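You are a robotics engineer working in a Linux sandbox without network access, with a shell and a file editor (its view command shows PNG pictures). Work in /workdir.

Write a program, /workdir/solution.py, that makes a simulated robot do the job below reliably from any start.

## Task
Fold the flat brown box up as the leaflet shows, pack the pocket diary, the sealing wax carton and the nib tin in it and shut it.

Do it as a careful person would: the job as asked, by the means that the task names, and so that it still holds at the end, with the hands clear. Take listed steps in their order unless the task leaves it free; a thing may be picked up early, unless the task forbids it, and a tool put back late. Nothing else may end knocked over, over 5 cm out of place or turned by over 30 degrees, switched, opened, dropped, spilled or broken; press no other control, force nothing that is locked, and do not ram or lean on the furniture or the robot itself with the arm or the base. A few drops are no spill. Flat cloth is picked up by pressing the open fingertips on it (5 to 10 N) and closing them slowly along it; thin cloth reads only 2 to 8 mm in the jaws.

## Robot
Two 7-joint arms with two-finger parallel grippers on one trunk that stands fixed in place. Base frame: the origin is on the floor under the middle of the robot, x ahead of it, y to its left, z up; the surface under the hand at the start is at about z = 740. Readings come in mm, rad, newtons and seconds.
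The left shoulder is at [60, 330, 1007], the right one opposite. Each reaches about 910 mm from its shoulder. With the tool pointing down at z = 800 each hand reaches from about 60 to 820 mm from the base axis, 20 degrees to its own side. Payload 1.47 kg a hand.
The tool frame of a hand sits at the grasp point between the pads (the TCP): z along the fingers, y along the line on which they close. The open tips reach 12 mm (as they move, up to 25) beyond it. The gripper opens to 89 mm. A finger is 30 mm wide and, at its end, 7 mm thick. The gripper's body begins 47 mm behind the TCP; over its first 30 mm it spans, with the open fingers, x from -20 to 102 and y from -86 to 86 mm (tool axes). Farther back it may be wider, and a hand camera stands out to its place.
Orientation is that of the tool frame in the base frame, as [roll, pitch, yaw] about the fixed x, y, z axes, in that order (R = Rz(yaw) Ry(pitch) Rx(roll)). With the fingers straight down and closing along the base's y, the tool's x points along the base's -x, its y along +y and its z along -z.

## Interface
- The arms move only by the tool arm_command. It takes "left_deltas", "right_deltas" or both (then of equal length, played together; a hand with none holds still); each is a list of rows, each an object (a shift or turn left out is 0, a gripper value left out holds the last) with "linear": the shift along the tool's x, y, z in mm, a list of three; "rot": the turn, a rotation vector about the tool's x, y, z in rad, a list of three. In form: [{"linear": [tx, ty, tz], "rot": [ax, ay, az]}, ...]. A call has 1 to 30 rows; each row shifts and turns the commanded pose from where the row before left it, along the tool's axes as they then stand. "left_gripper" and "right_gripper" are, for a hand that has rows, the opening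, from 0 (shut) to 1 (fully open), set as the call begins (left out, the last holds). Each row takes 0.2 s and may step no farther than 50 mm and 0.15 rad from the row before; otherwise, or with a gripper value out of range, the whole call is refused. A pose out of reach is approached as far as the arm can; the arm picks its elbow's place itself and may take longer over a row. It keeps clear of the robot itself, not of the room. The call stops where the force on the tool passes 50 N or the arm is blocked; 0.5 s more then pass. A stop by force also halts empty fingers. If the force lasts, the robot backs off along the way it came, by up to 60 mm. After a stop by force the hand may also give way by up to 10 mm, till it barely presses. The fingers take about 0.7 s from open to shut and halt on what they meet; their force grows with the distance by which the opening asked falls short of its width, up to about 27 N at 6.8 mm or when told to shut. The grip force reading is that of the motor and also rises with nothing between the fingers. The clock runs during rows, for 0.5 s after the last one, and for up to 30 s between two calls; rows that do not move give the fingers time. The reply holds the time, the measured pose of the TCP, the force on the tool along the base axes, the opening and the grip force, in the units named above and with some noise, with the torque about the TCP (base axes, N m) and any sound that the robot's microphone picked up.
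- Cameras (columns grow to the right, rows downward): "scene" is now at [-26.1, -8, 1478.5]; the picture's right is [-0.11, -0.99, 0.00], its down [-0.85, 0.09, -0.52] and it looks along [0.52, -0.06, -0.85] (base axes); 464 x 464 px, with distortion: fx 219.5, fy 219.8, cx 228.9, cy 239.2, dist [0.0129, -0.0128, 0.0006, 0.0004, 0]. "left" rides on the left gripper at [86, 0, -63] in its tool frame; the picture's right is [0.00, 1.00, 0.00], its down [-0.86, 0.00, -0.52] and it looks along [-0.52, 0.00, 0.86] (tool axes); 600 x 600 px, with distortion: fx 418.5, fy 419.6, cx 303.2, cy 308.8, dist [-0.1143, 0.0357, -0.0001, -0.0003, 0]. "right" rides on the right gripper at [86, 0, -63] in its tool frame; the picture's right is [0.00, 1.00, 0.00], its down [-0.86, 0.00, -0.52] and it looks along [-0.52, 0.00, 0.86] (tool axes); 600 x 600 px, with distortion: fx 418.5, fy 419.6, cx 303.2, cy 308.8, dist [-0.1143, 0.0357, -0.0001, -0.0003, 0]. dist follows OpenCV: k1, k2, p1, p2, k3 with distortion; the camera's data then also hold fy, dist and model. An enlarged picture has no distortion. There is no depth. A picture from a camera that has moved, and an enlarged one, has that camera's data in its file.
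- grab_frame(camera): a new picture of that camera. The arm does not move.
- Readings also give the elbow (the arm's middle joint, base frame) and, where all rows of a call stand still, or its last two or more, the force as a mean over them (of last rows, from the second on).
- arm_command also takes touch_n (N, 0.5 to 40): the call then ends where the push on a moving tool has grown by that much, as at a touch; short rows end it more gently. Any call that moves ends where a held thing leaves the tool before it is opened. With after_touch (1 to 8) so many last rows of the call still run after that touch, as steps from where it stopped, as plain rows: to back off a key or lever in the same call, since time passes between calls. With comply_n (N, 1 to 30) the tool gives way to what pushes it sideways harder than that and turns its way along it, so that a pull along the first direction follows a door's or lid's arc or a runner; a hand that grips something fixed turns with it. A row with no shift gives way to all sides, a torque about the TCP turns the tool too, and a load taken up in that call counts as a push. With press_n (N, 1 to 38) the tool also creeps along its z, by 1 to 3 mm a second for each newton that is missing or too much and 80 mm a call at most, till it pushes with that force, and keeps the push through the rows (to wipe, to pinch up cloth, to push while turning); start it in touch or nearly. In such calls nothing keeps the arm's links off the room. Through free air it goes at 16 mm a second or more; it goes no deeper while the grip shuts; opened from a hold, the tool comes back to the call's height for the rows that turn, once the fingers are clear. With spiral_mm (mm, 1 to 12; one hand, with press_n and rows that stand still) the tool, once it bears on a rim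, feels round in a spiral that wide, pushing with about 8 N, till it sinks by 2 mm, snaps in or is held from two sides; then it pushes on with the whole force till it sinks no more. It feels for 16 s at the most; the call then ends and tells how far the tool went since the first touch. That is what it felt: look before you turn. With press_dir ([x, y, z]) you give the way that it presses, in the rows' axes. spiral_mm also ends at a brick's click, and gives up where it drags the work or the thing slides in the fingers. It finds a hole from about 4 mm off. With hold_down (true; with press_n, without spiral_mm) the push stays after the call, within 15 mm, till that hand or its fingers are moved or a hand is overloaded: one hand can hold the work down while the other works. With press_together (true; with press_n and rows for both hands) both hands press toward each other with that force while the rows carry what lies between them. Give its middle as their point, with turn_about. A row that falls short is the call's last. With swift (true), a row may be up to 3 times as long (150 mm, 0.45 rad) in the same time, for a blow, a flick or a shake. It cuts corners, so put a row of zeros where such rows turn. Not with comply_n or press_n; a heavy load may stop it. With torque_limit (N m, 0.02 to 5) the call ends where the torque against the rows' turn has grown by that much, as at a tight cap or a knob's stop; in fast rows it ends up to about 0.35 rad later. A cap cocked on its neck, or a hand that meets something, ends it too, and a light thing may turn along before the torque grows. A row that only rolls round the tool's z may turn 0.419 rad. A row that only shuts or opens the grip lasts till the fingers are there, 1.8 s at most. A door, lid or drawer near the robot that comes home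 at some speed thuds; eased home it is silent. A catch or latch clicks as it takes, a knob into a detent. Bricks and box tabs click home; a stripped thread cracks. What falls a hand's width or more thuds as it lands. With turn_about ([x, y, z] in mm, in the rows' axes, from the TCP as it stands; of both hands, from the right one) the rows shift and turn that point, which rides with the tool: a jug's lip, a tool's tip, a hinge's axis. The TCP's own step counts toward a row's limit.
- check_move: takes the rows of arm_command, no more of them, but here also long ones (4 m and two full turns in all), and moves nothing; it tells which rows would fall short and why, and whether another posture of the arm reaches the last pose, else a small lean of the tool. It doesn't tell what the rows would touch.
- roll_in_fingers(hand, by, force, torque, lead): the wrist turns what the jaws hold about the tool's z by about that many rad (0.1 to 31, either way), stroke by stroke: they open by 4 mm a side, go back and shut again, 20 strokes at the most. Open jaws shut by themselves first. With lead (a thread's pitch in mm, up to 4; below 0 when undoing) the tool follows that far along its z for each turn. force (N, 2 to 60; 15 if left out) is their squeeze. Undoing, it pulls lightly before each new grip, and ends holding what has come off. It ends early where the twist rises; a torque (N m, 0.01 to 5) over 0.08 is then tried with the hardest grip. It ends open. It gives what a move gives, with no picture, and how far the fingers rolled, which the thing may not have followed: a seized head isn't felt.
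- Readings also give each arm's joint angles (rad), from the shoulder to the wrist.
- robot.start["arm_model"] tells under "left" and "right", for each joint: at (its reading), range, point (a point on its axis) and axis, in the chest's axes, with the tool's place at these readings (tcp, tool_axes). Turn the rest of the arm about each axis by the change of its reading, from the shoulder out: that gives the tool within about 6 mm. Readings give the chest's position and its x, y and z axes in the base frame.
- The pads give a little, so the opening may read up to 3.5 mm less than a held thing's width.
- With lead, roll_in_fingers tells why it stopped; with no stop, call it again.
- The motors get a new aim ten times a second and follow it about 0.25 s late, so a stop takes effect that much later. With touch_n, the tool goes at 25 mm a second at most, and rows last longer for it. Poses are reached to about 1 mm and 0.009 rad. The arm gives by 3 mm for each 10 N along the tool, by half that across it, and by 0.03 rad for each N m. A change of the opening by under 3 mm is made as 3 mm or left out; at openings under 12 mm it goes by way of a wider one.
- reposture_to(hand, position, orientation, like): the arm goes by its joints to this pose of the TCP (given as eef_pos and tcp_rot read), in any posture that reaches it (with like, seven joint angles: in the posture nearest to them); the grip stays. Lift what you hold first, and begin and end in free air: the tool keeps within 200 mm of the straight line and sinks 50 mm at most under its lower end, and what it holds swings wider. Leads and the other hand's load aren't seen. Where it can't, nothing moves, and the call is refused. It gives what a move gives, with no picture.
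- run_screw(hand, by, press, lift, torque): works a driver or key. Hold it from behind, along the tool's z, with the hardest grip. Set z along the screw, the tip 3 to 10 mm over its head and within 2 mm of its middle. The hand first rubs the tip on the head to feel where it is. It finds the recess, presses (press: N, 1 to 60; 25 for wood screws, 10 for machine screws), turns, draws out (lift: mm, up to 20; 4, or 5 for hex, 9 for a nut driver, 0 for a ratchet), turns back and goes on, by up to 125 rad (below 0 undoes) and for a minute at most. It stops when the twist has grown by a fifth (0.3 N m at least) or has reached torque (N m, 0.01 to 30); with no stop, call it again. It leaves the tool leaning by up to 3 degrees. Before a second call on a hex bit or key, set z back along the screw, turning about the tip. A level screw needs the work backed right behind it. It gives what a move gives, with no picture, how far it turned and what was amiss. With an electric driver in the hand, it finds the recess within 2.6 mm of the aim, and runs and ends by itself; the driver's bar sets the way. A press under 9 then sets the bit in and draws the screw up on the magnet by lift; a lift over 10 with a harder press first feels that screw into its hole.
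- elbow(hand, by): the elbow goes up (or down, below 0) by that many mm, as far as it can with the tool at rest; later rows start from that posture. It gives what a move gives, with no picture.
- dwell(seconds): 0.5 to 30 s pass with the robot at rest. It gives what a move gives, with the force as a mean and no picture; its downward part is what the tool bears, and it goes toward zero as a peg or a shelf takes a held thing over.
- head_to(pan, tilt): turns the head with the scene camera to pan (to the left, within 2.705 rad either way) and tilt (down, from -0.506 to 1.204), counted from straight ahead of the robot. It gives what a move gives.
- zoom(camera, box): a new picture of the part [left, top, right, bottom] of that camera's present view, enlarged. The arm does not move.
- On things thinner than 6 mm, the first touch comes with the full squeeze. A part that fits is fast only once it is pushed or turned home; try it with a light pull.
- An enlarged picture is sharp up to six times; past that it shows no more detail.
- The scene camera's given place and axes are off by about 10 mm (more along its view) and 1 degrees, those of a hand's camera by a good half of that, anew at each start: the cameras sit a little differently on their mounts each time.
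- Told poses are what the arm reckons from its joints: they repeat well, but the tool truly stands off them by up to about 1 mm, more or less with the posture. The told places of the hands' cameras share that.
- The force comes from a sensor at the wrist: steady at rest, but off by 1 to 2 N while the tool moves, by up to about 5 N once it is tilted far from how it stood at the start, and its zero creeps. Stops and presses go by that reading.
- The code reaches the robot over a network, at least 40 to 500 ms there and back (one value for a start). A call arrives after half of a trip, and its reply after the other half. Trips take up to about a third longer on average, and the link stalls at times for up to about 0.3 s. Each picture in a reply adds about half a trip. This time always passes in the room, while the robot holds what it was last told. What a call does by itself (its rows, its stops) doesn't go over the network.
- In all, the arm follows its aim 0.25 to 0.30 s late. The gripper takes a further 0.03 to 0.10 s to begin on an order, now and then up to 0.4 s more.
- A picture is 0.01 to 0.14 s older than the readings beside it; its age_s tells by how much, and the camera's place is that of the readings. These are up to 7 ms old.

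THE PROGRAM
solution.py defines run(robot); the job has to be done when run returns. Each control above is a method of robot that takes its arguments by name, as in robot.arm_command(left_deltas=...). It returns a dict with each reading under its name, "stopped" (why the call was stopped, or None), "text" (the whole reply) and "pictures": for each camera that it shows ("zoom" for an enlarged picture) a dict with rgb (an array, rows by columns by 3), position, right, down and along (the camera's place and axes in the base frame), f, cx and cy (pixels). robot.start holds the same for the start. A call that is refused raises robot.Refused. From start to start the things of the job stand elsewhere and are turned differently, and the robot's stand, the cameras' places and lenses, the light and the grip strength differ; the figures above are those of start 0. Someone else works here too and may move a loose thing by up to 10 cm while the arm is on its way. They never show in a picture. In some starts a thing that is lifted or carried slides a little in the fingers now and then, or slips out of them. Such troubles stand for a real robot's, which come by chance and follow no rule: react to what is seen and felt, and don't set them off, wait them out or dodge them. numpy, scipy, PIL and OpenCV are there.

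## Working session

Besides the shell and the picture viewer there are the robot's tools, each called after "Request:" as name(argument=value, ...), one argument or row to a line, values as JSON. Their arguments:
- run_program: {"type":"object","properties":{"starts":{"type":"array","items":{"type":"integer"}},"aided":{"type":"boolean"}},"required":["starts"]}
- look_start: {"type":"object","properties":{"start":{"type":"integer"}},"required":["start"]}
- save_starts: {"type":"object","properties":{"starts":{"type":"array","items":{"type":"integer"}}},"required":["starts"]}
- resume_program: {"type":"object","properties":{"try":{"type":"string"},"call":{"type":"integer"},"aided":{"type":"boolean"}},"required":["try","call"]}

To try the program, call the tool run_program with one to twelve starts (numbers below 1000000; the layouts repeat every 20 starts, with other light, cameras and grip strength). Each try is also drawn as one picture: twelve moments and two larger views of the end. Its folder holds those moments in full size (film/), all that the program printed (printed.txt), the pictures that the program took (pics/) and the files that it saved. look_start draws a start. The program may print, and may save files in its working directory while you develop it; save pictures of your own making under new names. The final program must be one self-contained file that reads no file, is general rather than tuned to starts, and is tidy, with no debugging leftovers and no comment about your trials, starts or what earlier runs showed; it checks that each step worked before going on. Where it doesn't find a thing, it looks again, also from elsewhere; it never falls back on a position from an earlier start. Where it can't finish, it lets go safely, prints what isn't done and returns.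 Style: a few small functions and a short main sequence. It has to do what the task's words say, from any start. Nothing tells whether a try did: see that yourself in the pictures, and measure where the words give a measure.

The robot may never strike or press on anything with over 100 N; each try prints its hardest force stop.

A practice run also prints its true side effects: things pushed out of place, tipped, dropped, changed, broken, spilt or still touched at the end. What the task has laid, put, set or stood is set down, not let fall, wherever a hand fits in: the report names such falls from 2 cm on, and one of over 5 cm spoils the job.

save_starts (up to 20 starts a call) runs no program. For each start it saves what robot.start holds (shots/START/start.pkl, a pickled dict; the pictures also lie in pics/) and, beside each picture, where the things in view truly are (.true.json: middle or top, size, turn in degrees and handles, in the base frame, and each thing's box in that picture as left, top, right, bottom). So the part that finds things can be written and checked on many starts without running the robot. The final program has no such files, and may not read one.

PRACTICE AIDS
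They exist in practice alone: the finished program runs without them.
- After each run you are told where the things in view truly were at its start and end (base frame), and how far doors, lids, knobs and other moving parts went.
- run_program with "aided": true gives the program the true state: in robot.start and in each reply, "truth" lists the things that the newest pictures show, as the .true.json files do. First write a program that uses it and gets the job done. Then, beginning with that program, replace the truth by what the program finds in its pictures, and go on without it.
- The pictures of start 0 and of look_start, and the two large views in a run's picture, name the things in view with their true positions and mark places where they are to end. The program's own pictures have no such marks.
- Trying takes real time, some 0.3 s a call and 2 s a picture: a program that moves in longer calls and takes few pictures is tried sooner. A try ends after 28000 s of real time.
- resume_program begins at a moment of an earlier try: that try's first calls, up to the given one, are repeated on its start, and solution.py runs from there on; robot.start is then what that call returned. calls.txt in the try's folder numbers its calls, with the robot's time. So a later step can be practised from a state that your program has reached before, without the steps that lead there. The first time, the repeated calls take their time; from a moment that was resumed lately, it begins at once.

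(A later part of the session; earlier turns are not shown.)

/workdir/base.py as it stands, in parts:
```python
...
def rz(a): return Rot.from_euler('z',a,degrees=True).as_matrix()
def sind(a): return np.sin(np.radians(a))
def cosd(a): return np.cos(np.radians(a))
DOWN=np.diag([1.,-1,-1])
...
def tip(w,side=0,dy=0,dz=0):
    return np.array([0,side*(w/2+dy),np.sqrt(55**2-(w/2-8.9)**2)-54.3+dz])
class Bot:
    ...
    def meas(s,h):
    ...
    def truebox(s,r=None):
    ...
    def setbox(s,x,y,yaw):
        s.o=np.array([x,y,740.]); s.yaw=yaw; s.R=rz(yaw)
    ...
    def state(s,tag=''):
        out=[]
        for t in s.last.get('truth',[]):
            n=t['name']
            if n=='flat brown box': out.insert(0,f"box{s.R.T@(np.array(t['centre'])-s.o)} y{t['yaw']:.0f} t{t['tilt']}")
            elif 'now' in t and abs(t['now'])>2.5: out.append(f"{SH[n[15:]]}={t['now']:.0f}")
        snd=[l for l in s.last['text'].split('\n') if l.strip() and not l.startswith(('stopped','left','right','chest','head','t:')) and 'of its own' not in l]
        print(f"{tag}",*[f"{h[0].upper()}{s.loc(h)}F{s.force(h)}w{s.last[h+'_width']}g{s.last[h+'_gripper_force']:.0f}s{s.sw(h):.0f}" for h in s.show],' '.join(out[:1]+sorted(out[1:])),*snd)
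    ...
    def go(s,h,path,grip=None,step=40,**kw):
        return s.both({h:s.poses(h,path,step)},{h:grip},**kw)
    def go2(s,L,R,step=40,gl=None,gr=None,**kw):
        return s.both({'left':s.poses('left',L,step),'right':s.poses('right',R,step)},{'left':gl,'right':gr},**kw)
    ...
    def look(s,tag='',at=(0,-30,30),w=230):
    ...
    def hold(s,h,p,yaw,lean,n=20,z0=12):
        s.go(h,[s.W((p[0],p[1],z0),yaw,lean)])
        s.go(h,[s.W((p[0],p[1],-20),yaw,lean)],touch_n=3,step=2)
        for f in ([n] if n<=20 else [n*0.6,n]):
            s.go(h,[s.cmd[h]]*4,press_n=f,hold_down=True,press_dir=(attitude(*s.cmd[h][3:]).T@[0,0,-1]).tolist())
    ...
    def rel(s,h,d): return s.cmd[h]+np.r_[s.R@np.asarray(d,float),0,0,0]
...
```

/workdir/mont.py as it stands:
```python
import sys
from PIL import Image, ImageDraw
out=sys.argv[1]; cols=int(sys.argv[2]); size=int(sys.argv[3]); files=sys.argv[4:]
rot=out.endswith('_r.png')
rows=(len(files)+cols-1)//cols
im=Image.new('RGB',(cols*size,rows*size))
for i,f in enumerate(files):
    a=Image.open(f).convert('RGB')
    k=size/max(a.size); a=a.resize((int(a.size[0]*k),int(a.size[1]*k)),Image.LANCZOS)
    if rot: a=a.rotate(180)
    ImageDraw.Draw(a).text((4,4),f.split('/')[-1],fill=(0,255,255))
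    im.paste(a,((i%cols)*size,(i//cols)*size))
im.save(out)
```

Request:
resume_program(
  try="030_start0",
  call=238,
  aided=true,
)

```text
start 0: the program ran to its end; ended at 498 s after 31 calls; force stops 0; side effects: none; picture: runs/031_start0/film.png
truly, at the start (base frame, mm): flat brown box middle [409.0, -195.0, 741.0], turned 173.0 degrees; pocket diary middle [463.0, 251.0, 752.0], turned -21.0 degrees; flat brown box inside top [409.0, -197.0, 743.0], turned 173.0 degrees; sealing wax carton middle [436.0, 181.0, 752.0], turned -21.0 degrees; nib tin middle [411.0, 117.0, 752.0], turned -21.0 degrees; order tray middle [437.0, 184.0, 745.0], turned -21.0 degrees; green cloth middle [673.0, 250.0, 761.0], its own corners [[708.0, 166.0, 763.0], [581.0, 206.0, 743.0], [641.0, 226.0, 783.0], [766.0, 237.0, 741.0]], 30% lying open; flat brown box left side middle [522.0, -210.0, 741.0], turned to 0.0 degrees (shut 90.0, open 0.0); flat brown box front wall middle [424.0, -78.0, 741.0], turned to -0.0 degrees (shut 90.0, open 0.0); flat brown box right side middle [297.0, -181.0, 741.0], turned to 0.0 degrees (shut 90.0, open 0.0); flat brown box back wall middle [394.0, -313.0, 741.0], turned to -0.0 degrees (shut 90.0, open 0.0); flat brown box wall top middle [428.0, -53.0, 741.0], turned to 0.0 degrees (shut 90.0, open 0.0); flat brown box left front ear middle [537.0, -90.0, 741.0], turned to -0.0 degrees (shut 90.0, open 0.0); flat brown box inner wall middle [431.0, -29.0, 741.0], turned to 0.0 degrees (shut 90.0, open 0.0); flat brown box left back ear middle [506.0, -326.0, 741.0], turned to 0.0 degrees (shut 90.0, open 0.0); flat brown box right front ear middle [313.0, -62.0, 741.0], turned to -0.0 degrees (shut 90.0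, open 0.0)
truly, at the end (base frame, mm): flat brown box middle [420.0, -204.0, 741.0], turned 175.0 degrees; pocket diary middle [463.0, 251.0, 752.0], turned -21.0 degrees; flat brown box inside top [420.0, -205.0, 743.0], turned 175.0 degrees; sealing wax carton middle [436.0, 181.0, 752.0], turned -21.0 degrees; nib tin middle [411.0, 117.0, 752.0], turned -21.0 degrees; flat brown box right back ear middle [345.0, -294.0, 763.0], turned to 82.8 degrees (shut 90.0, open 0.0); flat brown box left back ear middle [480.0, -306.0, 763.0], turned to 81.5 degrees (shut 90.0, open 0.0); flat brown box back wall middle [410.0, -319.0, 752.0], turned to 27.6 degrees (shut 90.0, open 0.0); flat brown box right side middle [328.0, -196.0, 763.0], turned to 89.5 degrees (shut 90.0, open 0.0); flat brown box left side middle [511.0, -211.0, 763.0], turned to 88.8 degrees (shut 90.0, open 0.0); flat brown box lid flap middle [395.0, -502.0, 860.0], turned to 60.0 degrees (shut 90.0, open 0.0); flat brown box wall top middle [427.0, -110.0, 785.0], turned to 85.0 degrees (shut 90.0, open 0.0); flat brown box inner wall middle [427.0, -114.0, 764.0], turned to 94.0 degrees (shut 90.0, open 0.0); flat brown box front wall middle [428.0, -107.0, 763.0], turned to 89.3 degrees (shut 90.0, open 0.0); flat brown box lid middle [402.0, -420.0, 802.0], turned to -1.2 degrees (shut 90.0, open 0.0); flat brown box right lid wing middle [317.0, -408.0, 818.0], turned to 92.4 degrees (shut 90.0, open 0.0)
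truly, parts that move: flat brown box left side turns from 90 (shut) to 0 (open) degrees: 0 at the start, 0 to 88.8 on the way, 88.8 at the end; flat brown box front wall turns from 90 (shut) to 0 (open) degrees: -0 at the start, -0 to 89.3 on the way, 89.3 at the end; flat brown box right side turns from 90 (shut) to 0 (open) degrees: 0 at the start, 0 to 89.5 on the way, 89.5 at the end; flat brown box back wall turns from 90 (shut) to 0 (open) degrees: -0 at the start, -0 to 37.4 on the way, 27.6 at the end; flat brown box wall top turns from 90 (shut) to 0 (open) degrees: 0 at the start, 0 to 85 on the way, 85 at the end; flat brown box left front ear turns from 90 (shut) to 0 (open) degrees: -0 at the start, -0 to 89.9 on the way, 89.5 at the end; flat brown box inner wall turns from 90 (shut) to 0 (open) degrees: 0 at the start, 0 to 94 on the way, 94 at the end; flat brown box left back ear turns from 90 (shut) to 0 (open) degrees: 0 at the start, 0 to 83.6 on the way, 81.5 at the end
2s21 R[ 149.8 -299.   220.6]F[-0.2 -0.3 -0.4]w0.0g22s33 box[-0.3 -8.1 39. ] y175 t23 B=30 Ebf=82 Ebn=83 Fl=60 I=94 Sf=89 Sn=90 T=85 Wf=42 Wn=42
hold L[   0.1 -183.2    4.3]F[-5.2  7.6 17.2]w0.0g22s22 R[ 149.4 -298.7  220.9]F[-0.2 -0.3 -0.5]w0.0g22s33 box[  1.3 -14.9  49. ] y175 t29 B=29 Ebf=82 Ebn=83 Fl=60 I=94 Sf=89 Sn=90 T=85 Wf=42 Wn=42
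90 L[   0.4 -183.7    4.3]F[-5.5  8.3 19.2]w0.0g22s22 R[ 107.7 -249.8   25.1]F[ 4.8 -0.7  1.4]w0.0g21s35 box[  1.3 -14.9  48. ] y175 t29 B=29 Ebf=82 Ebn=83 Fl=60 I=94 Sf=89 Sn=90 T=85 Wf=85 Wn=42
120 L[  -0.1 -184.9    4.4]F[-5.5  5.7 19.2]w0.0g22s22 R[  93.2 -250.9   27.5]F[ 6.3 -1.6 -0.4]w0.0g21s33 box[  2.3 -15.9  48. ] y175 t29 B=29 Ebf=82 Ebn=83 Fl=60 I=94 Sf=89 Sn=90 T=85 Wf=111 Wn=42
150 L[  -0.1 -184.9    4.4]F[-5.1  5.3 19.1]w0.0g22s22 R[  81.7 -250.3   19.1]F[1.8 0.3 5.3]w0.0g22s33 box[  2.3 -15.9  48. ] y175 t29 B=29 Ebf=82 Ebn=83 Fl=60 I=94 Sf=89 Sn=90 T=85 Wf=142 Wn=42
168 L[  -0.1 -184.9    4.4]F[-5.2  5.5 19.2]w0.0g22s22 R[  77.4 -250.4   10.5]F[-0.1 -1.4  5.3]w0.0g22s34 box[  2.3 -15.9  48. ] y175 t29 B=29 Ebf=82 Ebn=83 Fl=60 I=94 Sf=89 Sn=90 T=85 Wf=164 Wn=42
end L[   0.  -184.9    4.4]F[-4.8  4.8 18.8]w0.0g22s22 R[ 116.5 -249.1   91.2]F[-0.4 -0.2 -0.4]w0.0g22s33 box[  2.3 -15.9  48. ] y175 t29 B=29 Ebf=82 Ebn=83 Fl=60 I=94 Sf=89 Sn=90 T=85 Wf=93 Wn=42
90 L[   0.4 -185.1    4.4]F[-5.4  5.6 19.9]w0.0g22s22 R[-106.  -249.2   23.2]F[-5.  -1.   0.6]w0.0g21s40 box[  3.3 -15.8  48. ] y175 t29 B=29 Ebf=82 Ebn=83 Fl=60 I=94 Sf=89 Sn=90 T=85 Wf=93 Wn=85
120 L[   3.8 -185.7    4.4]F[-1.7  3.6 19.6]w0.0g22s22 R[ -90.9 -249.2   26.1]F[-6.8 -0.5  1. ]w0.0g21s39 box[  3.4 -16.8  47. ] y176 t28 B=28 Ebf=82 Ebn=83 Fl=60 I=94 Sf=89 Sn=90 T=85 Wf=93 Wn=107
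150 L[   3.8 -185.7    4.4]F[-1.6  3.4 19.5]w0.0g22s22 R[ -78.1 -249.2   18.1]F[-2.4  1.9  5.5]w0.0g22s38 box[  3.4 -16.8  47. ] y176 t28 B=28 Ebf=82 Ebn=83 Fl=60 I=94 Sf=89 Sn=90 T=85 Wf=93 Wn=142
168 L[   3.8 -185.7    4.4]F[-1.9  4.1 20. ]w0.0g22s22 R[ -74.  -249.4   10.2]F[0.2 1.8 5.7]w0.0g22s37 box[  3.4 -16.8  47. ] y176 t28 B=28 Ebf=82 Ebn=83 Fl=60 I=94 Sf=89 Sn=90 T=85 Wf=93 Wn=162
end L[   3.8 -185.8    4.4]F[-1.4  3.5 19.4]w0.0g22s22 R[-115.5 -249.5   92.4]F[-0.3 -0.4 -0.9]w0.0g22s45 box[  3.4 -16.8  47. ] y176 t28 B=28 Ebf=82 Ebn=83 Fl=60 I=94 Sf=89 Sn=90 T=85 Wf=93 Wn=92
end L[ -0.3 -58.5 120.9]F[-0.3  0.2 -1. ]w0.0g22s18 R[   0.  -399.   221.1]F[-0.  -0.6 -0.6]w0.0g22s42 box[ 2.1 -0.8  1. ] y175 t0 B=28 Ebf=82 Ebn=83 Eff=90 F=89 Fl=60 I=94 Sf=89 Sn=90 T=85
```

```bash
cd /workdir && cat >> steps.py <<'E'
def shut(b,beta=28):
    W=b.W; h,k='left','right'; LK=dict(at=(0,-40,80),w=260)
    b.go2([W((0,86,75),360,(0,30))],[W((0,-360,150),0,(0,-55))],gl=0,gr=0)
    b.hold(h,(0,86),360,(0,30),20,z0=56); b.look('hold',**LK)
    def back(be,n,u,l): return W((0,-96.5-u*cosd(be)+n*sind(be),1.5+u*sind(be)+n*cosd(be)),0,(0,l))
    def top(e,n,r,l): return W((0,-96.5+r*cosd(e)-n*sind(e),44.5+r*sind(e)+n*cosd(e)),0,(0,l))
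    b.go(k,[back(beta,-35,270,-55),back(beta,-35,200,-55)]); b.state('under')
    b.go(k,[back(a,-14,200,np.interp(a,(40,90),(-55,-30))) for a in np.arange(beta,91,4)],step=15); b.state('up')
    for e0,e1 in ((90,70),(68,56),(54,42),(40,24)):
        b.go(k,[top(e,np.interp(e,(24,75,90),(3,6,9)),np.interp(e,(24,90),(110,155)),np.interp(e,(24,90),(-20,-30))) for e in np.arange(e0,e1-1,-2)],step=15); b.look(f'e{e1}',**LK)
    b.go(h,[b.rel(h,(0,6,20))],step=3,nocheck=1); b.go(h,[b.rel(h,(0,60,30))],nocheck=1); b.cmd[h]=b.meas(h)
    sd=-int(np.sign((rz(360)@DOWN)[1,1])); w=35
    P=lambda y,z,l:W((0,y,z),360,(0,l),tip(w,sd))
    b.go(h,[P(110,140,24)],grip=w/88.8); b.go(h,[P(68,130,24),P(68,96,24)],step=10); b.look('claw',**LK)
    b.go(k,[W((0,-40,130),0,(0,-20)),W((0,-135,80),0,(0,-20)),W((0,-125,32),0,(0,-20)),W((0,-107,32),0,(0,-20))]); b.look('stop',**LK)
    for y,z,l in ((62,91,28),(56,86,33),(49,80,38),(48,74,34),(49,69,30)):
        b.go(h,[P(y,z,l)],step=4); b.state(f'{y},{z}')
    b.look('in',**LK)
    b.go(h,[P(49,68,5),P(49,100,5)],step=10); b.look('free',**LK)
    b.go(h,[W((0,60,90),360)],grip=0); b.go(h,[W((0,60,44),360)],step=4); b.look('pressed',**LK)
    b.last=b.r.dwell(seconds=5)
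    b.go2([W((0,60,150),360)],[W((0,-135,40),0,(0,-20)),W((0,-200,150),0,(0,-20))]); b.look('off',**LK)
    for i in range(2):
        b.last=b.r.dwell(seconds=15); b.look('later',**LK)
E
cat > body.py <<'E'
def run(robot):
    b=Bot(robot); b.setbox(415,-196,-5); b.truebox(); b.look('s')
    shut(b)
E
./mk; tail -1 runs/031_start0/calls.txt
```

```text
269 497.6 s zoom
```

Request:
resume_program(
  try="031_start0",
  call=269,
  aided=true,
)

```text
start 0: the program ran to its end; ended at 598 s after 44 calls; force stops 0; side effects: flat box flap is still touched; picture: runs/032_start0/film.png
truly, at the start (base frame, mm): flat brown box middle [409.0, -195.0, 741.0], turned 173.0 degrees; pocket diary middle [463.0, 251.0, 752.0], turned -21.0 degrees; flat brown box inside top [409.0, -197.0, 743.0], turned 173.0 degrees; sealing wax carton middle [436.0, 181.0, 752.0], turned -21.0 degrees; nib tin middle [411.0, 117.0, 752.0], turned -21.0 degrees; order tray middle [437.0, 184.0, 745.0], turned -21.0 degrees; green cloth middle [673.0, 250.0, 761.0], its own corners [[708.0, 166.0, 763.0], [581.0, 206.0, 743.0], [641.0, 226.0, 783.0], [766.0, 237.0, 741.0]], 30% lying open; flat brown box left side middle [522.0, -210.0, 741.0], turned to 0.0 degrees (shut 90.0, open 0.0); flat brown box front wall middle [424.0, -78.0, 741.0], turned to -0.0 degrees (shut 90.0, open 0.0); flat brown box right side middle [297.0, -181.0, 741.0], turned to 0.0 degrees (shut 90.0, open 0.0); flat brown box back wall middle [394.0, -313.0, 741.0], turned to -0.0 degrees (shut 90.0, open 0.0); flat brown box wall top middle [428.0, -53.0, 741.0], turned to 0.0 degrees (shut 90.0, open 0.0); flat brown box left front ear middle [537.0, -90.0, 741.0], turned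 to -0.0 degrees (shut 90.0, open 0.0); flat brown box inner wall middle [431.0, -29.0, 741.0], turned to 0.0 degrees (shut 90.0, open 0.0); flat brown box left back ear middle [506.0, -326.0, 741.0], turned to 0.0 degrees (shut 90.0, open 0.0); flat brown box right front ear middle [313.0, -62.0, 741.0], turned to -0.0 degrees (shut 90.0, open 0.0)
truly, at the end (base frame, mm): flat brown box middle [423.0, -193.0, 742.0], turned 176.0 degrees; pocket diary middle [463.0, 251.0, 752.0], turned -21.0 degrees; flat brown box inside top [423.0, -194.0, 743.0], turned 176.0 degrees; sealing wax carton middle [436.0, 181.0, 752.0], turned -21.0 degrees; nib tin middle [411.0, 117.0, 752.0], turned -21.0 degrees; flat brown box lid flap middle [426.0, -145.0, 904.0], turned to -55.6 degrees (shut 90.0, open 0.0); flat brown box lid middle [420.0, -220.0, 835.0], turned to 64.7 degrees (shut 90.0, open 0.0); flat brown box wall top middle [430.0, -99.0, 784.0], turned to 91.6 degrees (shut 90.0, open 0.0); flat brown box right lid wing middle [335.0, -202.0, 823.0], turned to 90.7 degrees (shut 90.0, open 0.0); flat brown box left lid wing middle [508.0, -215.0, 823.0], turned to 91.4 degrees (shut 90.0, open 0.0); flat brown box inner wall middle [430.0, -103.0, 763.0], turned to 87.5 degrees (shut 90.0, open 0.0); flat brown box front wall middle [430.0, -96.0, 763.0], turned to 89.3 degrees (shut 90.0, open 0.0); flat brown box right front ear middle [365.0, -95.0, 763.0], turned to 89.5 degrees (shut 90.0, open 0.0); flat brown box right side middle [331.0, -186.0, 763.0], turned to 89.3 degrees (shut 90.0, open 0.0); flat brown box left side middle [514.0, -200.0, 763.0], turned to 89.3 degrees (shut 90.0, open 0.0); flat brown box back wall middle [415.0, -292.0, 763.0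], turned to 81.2 degrees (shut 90.0, open 0.0)
truly, parts that move: flat brown box left side turns from 90 (shut) to 0 (open) degrees: 0 at the start, 0 to 89.3 on the way, 89.3 at the end; flat brown box front wall turns from 90 (shut) to 0 (open) degrees: -0 at the start, -0 to 90.6 on the way, 89.3 at the end; flat brown box right side turns from 90 (shut) to 0 (open) degrees: 0 at the start, 0 to 89.5 on the way, 89.3 at the end; flat brown box back wall turns from 90 (shut) to 0 (open) degrees: -0 at the start, -0 to 90.6 on the way, 81.2 at the end; flat brown box wall top turns from 90 (shut) to 0 (open) degrees: 0 at the start, 0 to 91.6 on the way, 91.6 at the end; flat brown box left front ear turns from 90 (shut) to 0 (open) degrees: -0 at the start, -0 to -0 on the way, -0 at the end; flat brown box inner wall turns from 90 (shut) to 0 (open) degrees: 0 at the start, 0 to 94 on the way, 87.5 at the end; flat brown box left back ear turns from 90 (shut) to 0 (open) degrees: 0 at the start, 0 to 90 on the way, 89.3 at the end
9 Sn=89 T=90 Wf=92 Wn=91
stop L[ 0.3 84.8 88.1]F[-0.   0.2  0. ]w34.8g0s15 R[  -1.2 -107.6   31.4]F[ 0.1 -0.6 -0.7]w0.0g22s24 box[ 0.1 -1.   1. ] y175 t0 B=90 Ebf=90 Ebn=90 Efn=90 F=89 Fl=-4 L=73 Sn=89 T=90 Wf=92 Wn=91
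62,91 L[ 0.9 78.9 82.7]F[0.2 2.1 0.2]w35.2g1s17 R[  -0.9 -108.3   31.6]F[-0.4 -2.6 -0.7]w0.0g22s24 box[ 0.1 -1.   1. ] y175 t0 B=90 Ebf=90 Ebn=90 Efn=90 F=89 Fl=-5 L=74 Sn=89 T=90 Wf=92 Wn=91
56,86 L[-0.1 72.3 76.2]F[-0.   2.4  0.5]w35.2g1s21 R[  -1.1 -108.2   31.6]F[-0.5 -2.4 -1.2]w0.0g21s24 box[ 0.1 -1.   1. ] y175 t0 B=90 Ebf=90 Ebn=90 Efn=90 F=89 Fl=-7 L=76 Sn=89 T=90 Wf=92 Wn=91
49,80 L[ 1.  64.5 68.5]F[-0.2  2.6  0.4]w35.2g0s26 R[  -0.9 -108.3   31.7]F[-0.6 -3.  -0.6]w0.0g22s24 box[ 0.1 -1.   1. ] y175 t0 B=90 Ebf=90 Ebn=90 Efn=90 F=89 Fl=-9 L=77 Sn=89 T=90 Wf=92 Wn=91
48,74 L[ 0.4 64.  63.4]F[-0.5  3.1  0.6]w35.6g1s22 R[  -0.8 -108.3   31.7]F[-0.3 -2.9 -0.7]w0.0g22s24 box[ 0.2 -2.   1. ] y175 t0 B=90 Ebf=90 Ebn=90 Efn=90 F=89 Fl=-22 L=79 Sn=89 T=90 Wf=92 Wn=91
49,69 L[ 0.2 64.7 60.2]F[0.4 2.1 0.8]w35.6g2s19 R[  -0.8 -108.1   31.7]F[-0.2 -2.3 -0.5]w0.0g22s24 box[ 0.1 -1.   1. ] y175 t0 B=90 Ebf=90 Ebn=90 Efn=90 F=89 Fl=-32 L=80 Sn=89 T=90 Wf=92 Wn=91
in L[ 0.2 64.7 60.2]F[0.4 2.1 0.8]w35.6g2s19 R[  -0.8 -108.1   31.7]F[-0.2 -2.3 -0.5]w0.0g22s24 box[ 0.1 -1.   1. ] y175 t0 B=90 Ebf=90 Ebn=90 Efn=90 F=89 Fl=-32 L=80 Sn=89 T=90 Wf=92 Wn=91
free L[ 0.8 66.5 99. ]F[ 0.1  0.1 -0.3]w35.6g2s10 R[  -1.2 -107.5   31.4]F[-0.5 -0.5 -0.7]w0.0g22s24 box[0.8 2.1 1. ] y175 t0 B=88 Ebf=89 Ebn=89 Efn=90 F=89 Fl=-46 L=71 Sn=89 T=90 Wf=92 Wn=91
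(left the tool) 12
pressed L[ 5.6 69.2 45.4]F[-0.6 15.   9.1]w3.2g24s11 R[   4.1 -124.3   32.3]F[ -1.1 -14.5   1.3]w0.0g22s23 box[  6.2 -14.5   2. ] y175 t0 B=87 Ebf=89 Ebn=89 F=89 Fl=-92 I=88 L=93 Sn=89 T=92 Wf=91 Wn=91
SHORT right [ -0.7 -10.1   1.   -0.9  -0.8   0.6] [-2.367, 0.627, 2.004, 2.47, -0.262, 1.035, -0.019] every row is in reach
off L[  0.6  59.9 149.4]F[0.2 0.6 0.1]w2.8g24s10 R[   0.2 -210.1  151. ]F[-0.2 -0.4 -0.6]w0.0g22s34 box[ 2.  12.2  2. ] y176 t0 B=81 Efn=90 F=89 Fl=-56 I=88 L=65 Sf=89 Sn=89 T=92 Wf=91 Wn=91
later L[  0.6  59.9 149.1]F[ 0.2  0.2 -0.2]w2.8g24s10 R[   0.1 -210.1  150.7]F[-0.2 -0.5 -0.6]w0.0g22s34 box[ 2.1 11.2  2. ] y176 t0 B=81 Efn=90 F=89 Fl=-56 I=88 L=65 Sf=89 Sn=89 T=92 Wf=91 Wn=91
later L[  0.6  59.9 149.1]F[ 0.1  0.1 -0.3]w2.8g24s10 R[   0.1 -210.2  150.7]F[-0.2 -0.4 -0.6]w0.0g22s34 box[ 2.1 11.2  2. ] y176 t0 B=81 Efn=90 F=89 Fl=-56 I=88 L=65 Sf=89 Sn=89 T=92 Wf=91 Wn=91
```

```bash
cd /workdir && cut -c1-260 runs/032_start0/printed.txt | sed -n 2,10p | sed 's/y175 t0//'; python3 mont.py pics/m.png 4 420 $(ls runs/032_start0/pics/*zoom.png | tail -13 | head -8); grep -E "zoom" runs/032_start0/calls.txt | tail -15 | tr '\n' ';'
```

```text
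hold L[ 0.2 82.7 46. ]F[-2.6  0.1 16.1]w0.0g22s18 R[  -0.8 -360.6  150.6]F[-1.   0.  -0.7]w0.0g22s58 box[0. 0. 1.]  Ebf=82 Ebn=83 F=90 Fl=60 I=92 Sf=89 Sn=90 T=87 Wf=93 Wn=92
under L[ 0.3 82.5 44.7]F[-3.8  0.1 19.3]w0.0g22s18 R[  -0.9 -289.7   64.9]F[-1.1 -0.5 -0.8]w0.0g22s59 box[0. 0. 2.]  B=28 Ebn=83 F=89 Fl=60 I=92 Sf=89 Sn=90 T=88 Wf=93 Wn=92
up L[ 0.6 82.7 44.7]F[-3.7 -0.3 19.1]w0.0g22s18 R[  -1.8 -118.7  200.9]F[-0.6 -1.  -0.7]w0.0g21s42 box[0. 0. 2.]  B=81 Ebf=89 F=89 Fl=60 I=92 L=7 Sf=89 Sn=89 T=88 Wf=93 Wn=92
e70 L[ 0.7 82.6 44.7]F[-3.6 -0.1 19.1]w0.0g22s18 R[ -1.9 -54.1 180. ]F[-0.2 -1.   0.3]w0.0g22s34 box[1.  0.1 2. ]  B=91 Efn=90 F=89 Fl=60 I=92 L=18 Sf=89 Sn=89 T=88 Wf=93 Wn=92
e56 L[ 0.8 82.7 44.7]F[-3.7  0.4 19.8]w0.0g21s18 R[ -1.9 -27.1 156.9]F[ 0.1 -1.  -0.4]w0.0g22s30 box[1.  0.1 2. ]  B=91 Efn=90 F=89 Fl=60 I=92 L=32 Sf=89 Sn=89 T=88 Wf=93 Wn=92
e42 L[ 0.9 82.7 44.7]F[-3.5  0.1 19.2]w0.0g22s18 R[ -1.2  -8.7 129.5]F[-0.8 -0.8  0.1]w0.0g22s26 box[1.  0.1 2. ]  B=91 Efn=90 F=89 Fl=60 I=92 L=46 Sf=89 Sn=89 T=88 Wf=93 Wn=92
e24 L[ 3.  84.1 45. ]F[-4.1  9.  20.6]w0.0g22s20 R[ 0.   3.2 94.5]F[ 1.7 -0.3  2.9]w0.0g22s20 box[2.9 1.2 1. ]  B=84 Ebf=89 Ebn=89 F=91 Fl=-30 L=71 Sf=89 Sn=89 T=89 Wf=92 Wn=91
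claw L[ 0.5 84.7 88.6]F[0.1 0.2 0.2]w34.8g0s15 R[-1.1  2.5 91.6]F[-0.2 -0.4 -0.5]w0.0g22s20 box[ -0.1 -11.    1. ]  B=90 Ebn=90 Efn=90 F=89 Fl=-4 L=74 Sf=89 Sn=89 T=90 Wf=92 Wn=91
stop L[ 0.3 84.8 88.1]F[-0.   0.2  0. ]w34.8g0s15 R[  -1.2 -107.6   31.4]F[ 0.1 -0.6 -0.7]w0.0g22s24 box[ 0.1 -1.   1. ]  B=90 Ebf=90 Ebn=90 Efn=90 F=89 Fl=-4 L=73 Sn=89 T=90 Wf=92 Wn=91
269 497.6 s zoom;271 498.6 s zoom;276 506.8 s zoom;280 516.5 s zoom;282 519.3 s zoom;284 522.9 s zoom;286 526.0 s zoom;291 535.6 s zoom;293 538.6 s zoom;299 546.0 s zoom;301 548.9 s zoom;305 556.5 s zoom;309 565.1 s zoom;311 581.4 s zoom;313 597.7 s zoom;
```

View /workdir/pics/m.png

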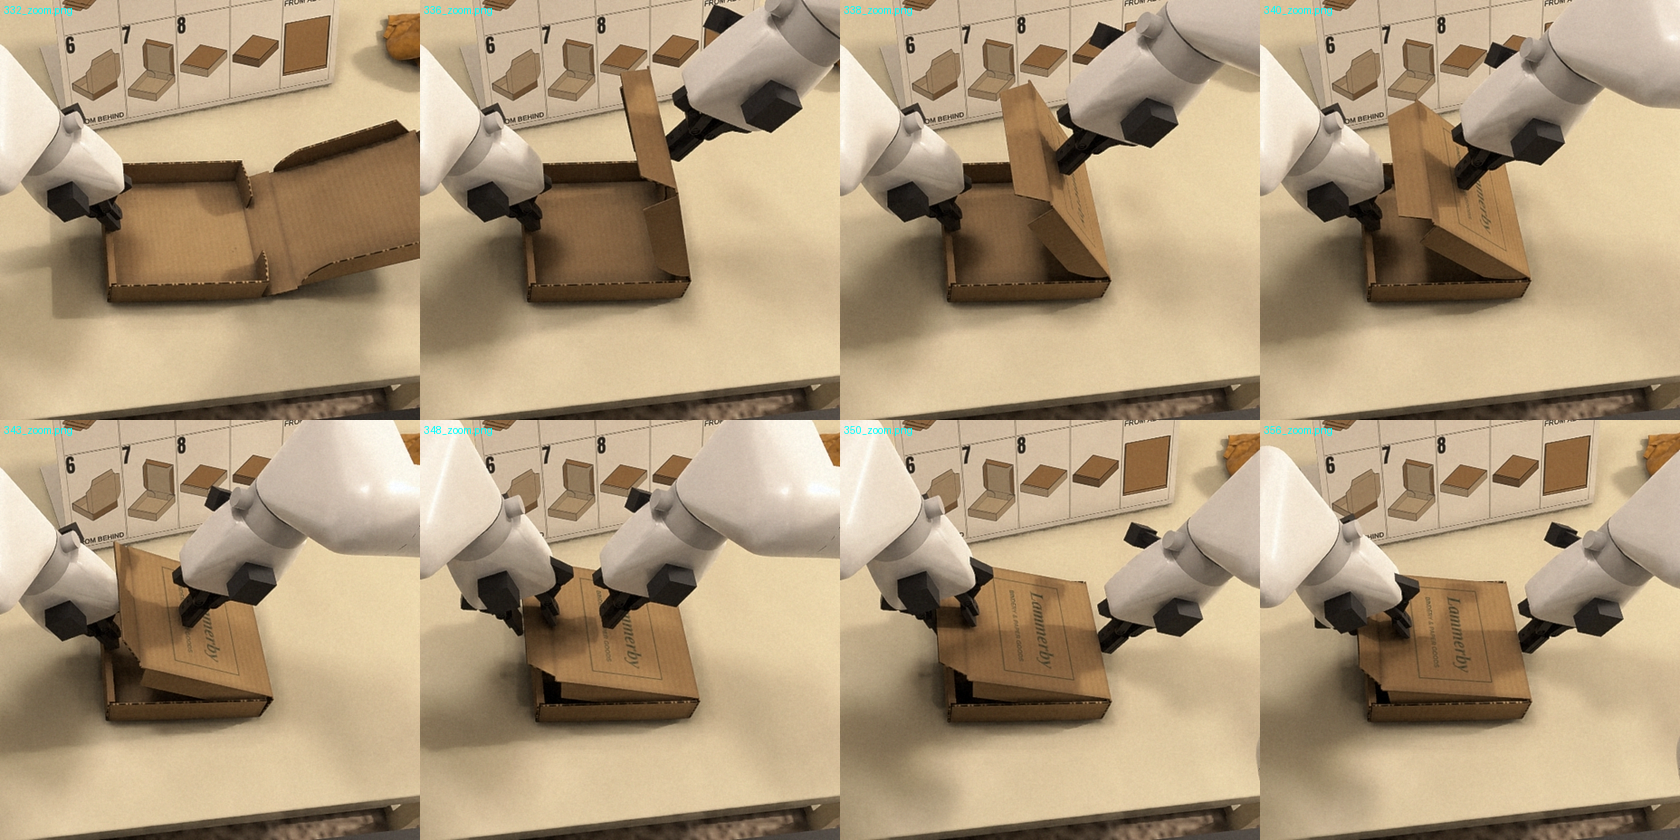

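```bash
cd /workdir && python3 - <<'E'
s=open('steps.py').read()
s=s.replace("b.go2([W((0,86,75),360,(0,30))]","b.go2([W((0,84,75),360,(0,54))]").replace("b.hold(h,(0,86),360,(0,30),20,z0=56)","b.hold(h,(0,84),360,(0,54),18,z0=60)")
s=s.replace("for e0,e1 in ((90,70),(68,56),(54,42),(40,24)):","for e0,e1 in ((90,42),(40,24)):")
s=s.replace("b.go(h,[b.rel(h,(0,6,20))],step=3,nocheck=1); b.go(h,[b.rel(h,(0,60,30))],nocheck=1)","b.go(h,[b.rel(h,(0,14,14))],step=3,nocheck=1); b.go(h,[b.rel(h,(0,60,30))],nocheck=1)")
s=s.replace("b.go(h,[P(110,140,24)],grip=w/88.8)","b.go(h,[P(130,150,24)],grip=w/88.8)")
open('steps.py','w').write(s)
E
./mk
```

```text
(no output)
```

Request:
resume_program(
  try="031_start0",
  call=269,
  aided=true,
)

```text
start 0: the program ran to its end; ended at 594 s after 40 calls; force stops 0; side effects: none; picture: runs/033_start0/film.png
truly, at the start (base frame, mm): flat brown box middle [409.0, -195.0, 741.0], turned 173.0 degrees; pocket diary middle [463.0, 251.0, 752.0], turned -21.0 degrees; flat brown box inside top [409.0, -197.0, 743.0], turned 173.0 degrees; sealing wax carton middle [436.0, 181.0, 752.0], turned -21.0 degrees; nib tin middle [411.0, 117.0, 752.0], turned -21.0 degrees; order tray middle [437.0, 184.0, 745.0], turned -21.0 degrees; green cloth middle [673.0, 250.0, 761.0], its own corners [[708.0, 166.0, 763.0], [581.0, 206.0, 743.0], [641.0, 226.0, 783.0], [766.0, 237.0, 741.0]], 30% lying open; flat brown box left side middle [522.0, -210.0, 741.0], turned to 0.0 degrees (shut 90.0, open 0.0); flat brown box front wall middle [424.0, -78.0, 741.0], turned to -0.0 degrees (shut 90.0, open 0.0); flat brown box right side middle [297.0, -181.0, 741.0], turned to 0.0 degrees (shut 90.0, open 0.0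); flat brown box back wall middle [394.0, -313.0, 741.0], turned to -0.0 degrees (shut 90.0, open 0.0); flat brown box wall top middle [428.0, -53.0, 741.0], turned to 0.0 degrees (shut 90.0, open 0.0); flat brown box left front ear middle [537.0, -90.0, 741.0], turned to -0.0 degrees (shut 90.0, open 0.0); flat brown box inner wall middle [431.0, -29.0, 741.0], turned to 0.0 degrees (shut 90.0, open 0.0); flat brown box left back ear middle [506.0, -326.0, 741.0], turned to 0.0 degrees (shut 90.0, open 0.0); flat brown box right front ear middle [313.0, -62.0, 741.0], turned to -0.0 degrees (shut 90.0, open 0.0)
truly, at the end (base frame, mm): flat brown box middle [423.0, -194.0, 741.0], turned 175.0 degrees; pocket diary middle [463.0, 251.0, 752.0], turned -21.0 degrees; flat brown box inside top [423.0, -195.0, 743.0], turned 175.0 degrees; sealing wax carton middle [436.0, 181.0, 752.0], turned -21.0 degrees; nib tin middle [411.0, 117.0, 752.0], turned -21.0 degrees; flat brown box lid flap middle [431.0, -109.0, 801.0], turned to 86.1 degrees (shut 90.0, open 0.0); flat brown box lid middle [422.0, -203.0, 801.0], turned to 83.6 degrees (shut 90.0, open 0.0); flat brown box wall top middle [431.0, -100.0, 784.0], turned to 94.9 degrees (shut 90.0, open 0.0); flat brown box front wall middle [432.0, -97.0, 763.0], turned to 89.3 degrees (shut 90.0, open 0.0); flat brown box right lid wing middle [336.0, -189.0, 785.0], turned to 90.8 degrees (shut 90.0, open 0.0); flat brown box left lid wing middle [509.0, -205.0, 785.0], turned to 91.5 degrees (shut 90.0, open 0.0); flat brown box right front ear middle [367.0, -95.0, 763.0], turned to 89.6 degrees (shut 90.0, open 0.0); flat brown box right side middle [332.0, -185.0, 763.0], turned to 89.7 degrees (shut 90.0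, open 0.0); flat brown box left side middle [514.0, -202.0, 763.0], turned to 89.7 degrees (shut 90.0, open 0.0); flat brown box back wall middle [414.0, -291.0, 763.0], turned to 86.0 degrees (shut 90.0, open 0.0); flat brown box right back ear middle [348.0, -281.0, 763.0], turned to 89.2 degrees (shut 90.0, open 0.0)
truly, parts that move: flat brown box left side turns from 90 (shut) to 0 (open) degrees: 0 at the start, 0 to 89.7 on the way, 89.7 at the end; flat brown box front wall turns from 90 (shut) to 0 (open) degrees: -0 at the start, -0 to 90.6 on the way, 89.3 at the end; flat brown box right side turns from 90 (shut) to 0 (open) degrees: 0 at the start, 0 to 89.7 on the way, 89.7 at the end; flat brown box back wall turns from 90 (shut) to 0 (open) degrees: -0 at the start, -0 to 90.6 on the way, 86 at the end; flat brown box wall top turns from 90 (shut) to 0 (open) degrees: 0 at the start, 0 to 95.2 on the way, 94.9 at the end; flat brown box left front ear turns from 90 (shut) to 0 (open) degrees: -0 at the start, -0 to -0 on the way, -0 at the end; flat brown box inner wall turns from 90 (shut) to 0 (open) degrees: 0 at the start, 0 to 94 on the way, 93.9 at the end; flat brown box left back ear turns from 90 (shut) to 0 (open) degrees: 0 at the start, 0 to 90 on the way, 89.2 at the end
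8g0s21 R[-0.2  3.  91.8]F[-0.1 -0.1 -0.5]w0.0g22s19 box[0.7 3.1 1. ] y176 t0 B=91 Ebn=90 Efn=90 F=89 Fl=64 L=72 Sf=89 Sn=89 T=85 Wf=93 Wn=92
stop L[ 0.8 84.2 89. ]F[-0.3 -0.4 -0.7]w35.2g0s21 R[   0.  -106.8   31.3]F[ 0.  -0.3 -0.6]w0.0g22s23 box[0.7 3.1 1. ] y176 t0 B=90 Ebf=90 Ebn=90 Efn=90 F=89 Fl=63 L=72 Sn=89 T=85 Wf=93 Wn=92
62,91 L[ 1.3 78.1 83.4]F[-0.1  1.6  0. ]w35.2g1s23 R[  -0.1 -107.1   31.4]F[-0.2 -2.  -1. ]w0.0g22s23 box[0. 0. 2.] y176 t0 B=90 Ebf=90 Ebn=90 Efn=90 F=89 Fl=73 L=74 Sn=89 T=85 Wf=93 Wn=92
56,86 L[ 0.7 71.2 77.6]F[0.2 2.2 0.2]w35.2g1s27 R[  -0.1 -107.2   31.4]F[ 0.1 -2.7 -1.1]w0.0g22s23 box[0. 0. 2.] y176 t0 B=90 Ebf=90 Ebn=90 Efn=90 F=89 Fl=92 L=74 Sf=89 T=85 Wf=93 Wn=92
49,80 L[ 1.5 64.8 69.3]F[-0.1  3.6  0.1]w35.6g1s32 R[  -0.1 -107.8   31.3]F[-0.3 -4.  -0.6]w0.0g22s23 box[ 0.1 -1.   1. ] y176 t0 B=90 Ebf=90 Ebn=90 Efn=90 F=89 Fl=110 L=77 Sf=89 T=85 Wf=93 Wn=92
48,74 L[ 1.  64.  63.8]F[ 0.4  3.5 -0.1]w35.6g2s28 R[  -0.1 -107.8   31.3]F[ 0.1 -3.6 -0.8]w0.0g22s23 box[ 0.1 -1.   1. ] y176 t0 B=90 Ebf=90 Ebn=90 Efn=90 F=89 Fl=111 L=79 Sf=89 T=85 Wf=93 Wn=92
49,69 L[ 1.  65.5 60.3]F[-0.3  4.   0.5]w36.4g3s25 R[  -0.1 -107.9   31.3]F[-0.1 -3.9 -0.7]w0.0g22s23 box[ 0.1 -1.   1. ] y176 t0 B=90 Ebf=90 Ebn=90 Efn=90 F=89 Fl=107 L=80 Sf=89 T=85 Wf=93 Wn=92
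in L[ 1.  65.5 60.3]F[-0.3  4.   0.5]w36.4g3s25 R[  -0.1 -107.9   31.3]F[-0.1 -3.9 -0.7]w0.0g22s23 box[ 0.1 -1.   1. ] y176 t0 B=90 Ebf=90 Ebn=90 Efn=90 F=89 Fl=107 I=94 L=80 T=85 Wf=93 Wn=92
(left the tool) 8
free L[-0.2 66.6 98.9]F[-0.3  0.4 -0.5]w34.8g1s15 R[  -0.6 -106.7   31.1]F[-0.2 -0.4 -0.6]w0.0g22s23 box[-0.3  3.   1. ] y176 t0 B=87 Ebf=89 Ebn=89 Efn=90 F=89 Fl=66 L=74 Sf=89 T=85 Wf=93 Wn=92
(left the tool) 6
pressed L[ 2.5 55.2 73. ]F[-9.7 10.4 42.4]w0.0g21s16 R[  -1.  -106.6   31.5]F[-0.5 -0.5 -0.9]w0.0g22s23 box[5.6 5.5 1. ] y175 t0 B=86 Ebf=89 Ebn=89 Efn=90 F=89 Fl=86 L=84 Sn=89 T=94 Wf=92 Wn=91
off L[  0.6  60.4 149.7]F[-0.1  0.6 -0.9]w0.0g22s14 R[   0.  -199.8  150. ]F[-0.4 -0.3 -0.8]w0.0g22s34 box[ 2.2 10.2  1. ] y175 t0 B=86 Ebn=89 Efn=90 F=89 Fl=86 L=84 Sf=90 Sn=90 T=95 Wf=92 Wn=91
later L[  0.5  60.1 149.9]F[-0.1  0.4 -0.8]w0.0g22s14 R[  -0.1 -199.7  149.6]F[-0.4 -0.3 -0.5]w0.0g22s34 box[ 2.2 10.2  1. ] y175 t0 B=86 Ebn=89 Efn=90 F=89 Fl=86 L=84 Sf=90 Sn=90 T=95 Wf=92 Wn=91
later L[  0.5  60.1 149.9]F[-0.   0.1 -0.7]w0.0g22s14 R[  -0.1 -199.7  149.6]F[-0.5 -0.4 -0.5]w0.0g22s34 box[ 2.2 10.2  1. ] y175 t0 B=86 Ebn=89 Efn=90 F=89 Fl=86 L=84 Sf=90 Sn=90 T=95 Wf=92 Wn=91
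```

```bash
cd /workdir && grep -E "zoom" runs/033_start0/calls.txt | tail -13 | tr '\n' ';'; cat > body.py <<'E'
def run(robot):
    b=Bot(robot); b.setbox(415,-196,-5); b.truebox(); b.show=['left']; b.look('s'); W=b.W; h,k='left','right'; LK=dict(at=(0,-40,80),w=260)
    sd=-int(np.sign((rz(360)@DOWN)[1,1])); w=35
    P=lambda y,z,l:W((0,y,z),360,(0,l),tip(w,sd))
    for y,z,l in ((53,65,22),(56,60,14),(58,54,4),(58,49,-4),(58,45,-9)):
        b.go(h,[P(y,z,l)],step=4); b.state(f'{y},{z}')
    b.last=b.r.dwell(seconds=3)
    b.go(h,[P(58,60,-9)],step=3); b.look('off',**LK)
    b.go2([W((0,60,150),360)],[W((0,-135,40),0,(0,-20)),W((0,-200,150),0,(0,-20))]); b.look('off',**LK)
    for i in range(2):
        b.last=b.r.dwell(seconds=30); b.look('later',**LK)
E
./mk
```

```text
269 497.6 s zoom;271 498.6 s zoom;276 506.9 s zoom;280 519.9 s zoom;282 523.1 s zoom;287 531.9 s zoom;289 535.0 s zoom;295 542.3 s zoom;298 546.1 s zoom;302 552.7 s zoom;305 560.9 s zoom;307 577.3 s zoom;309 593.6 s zoom;
```

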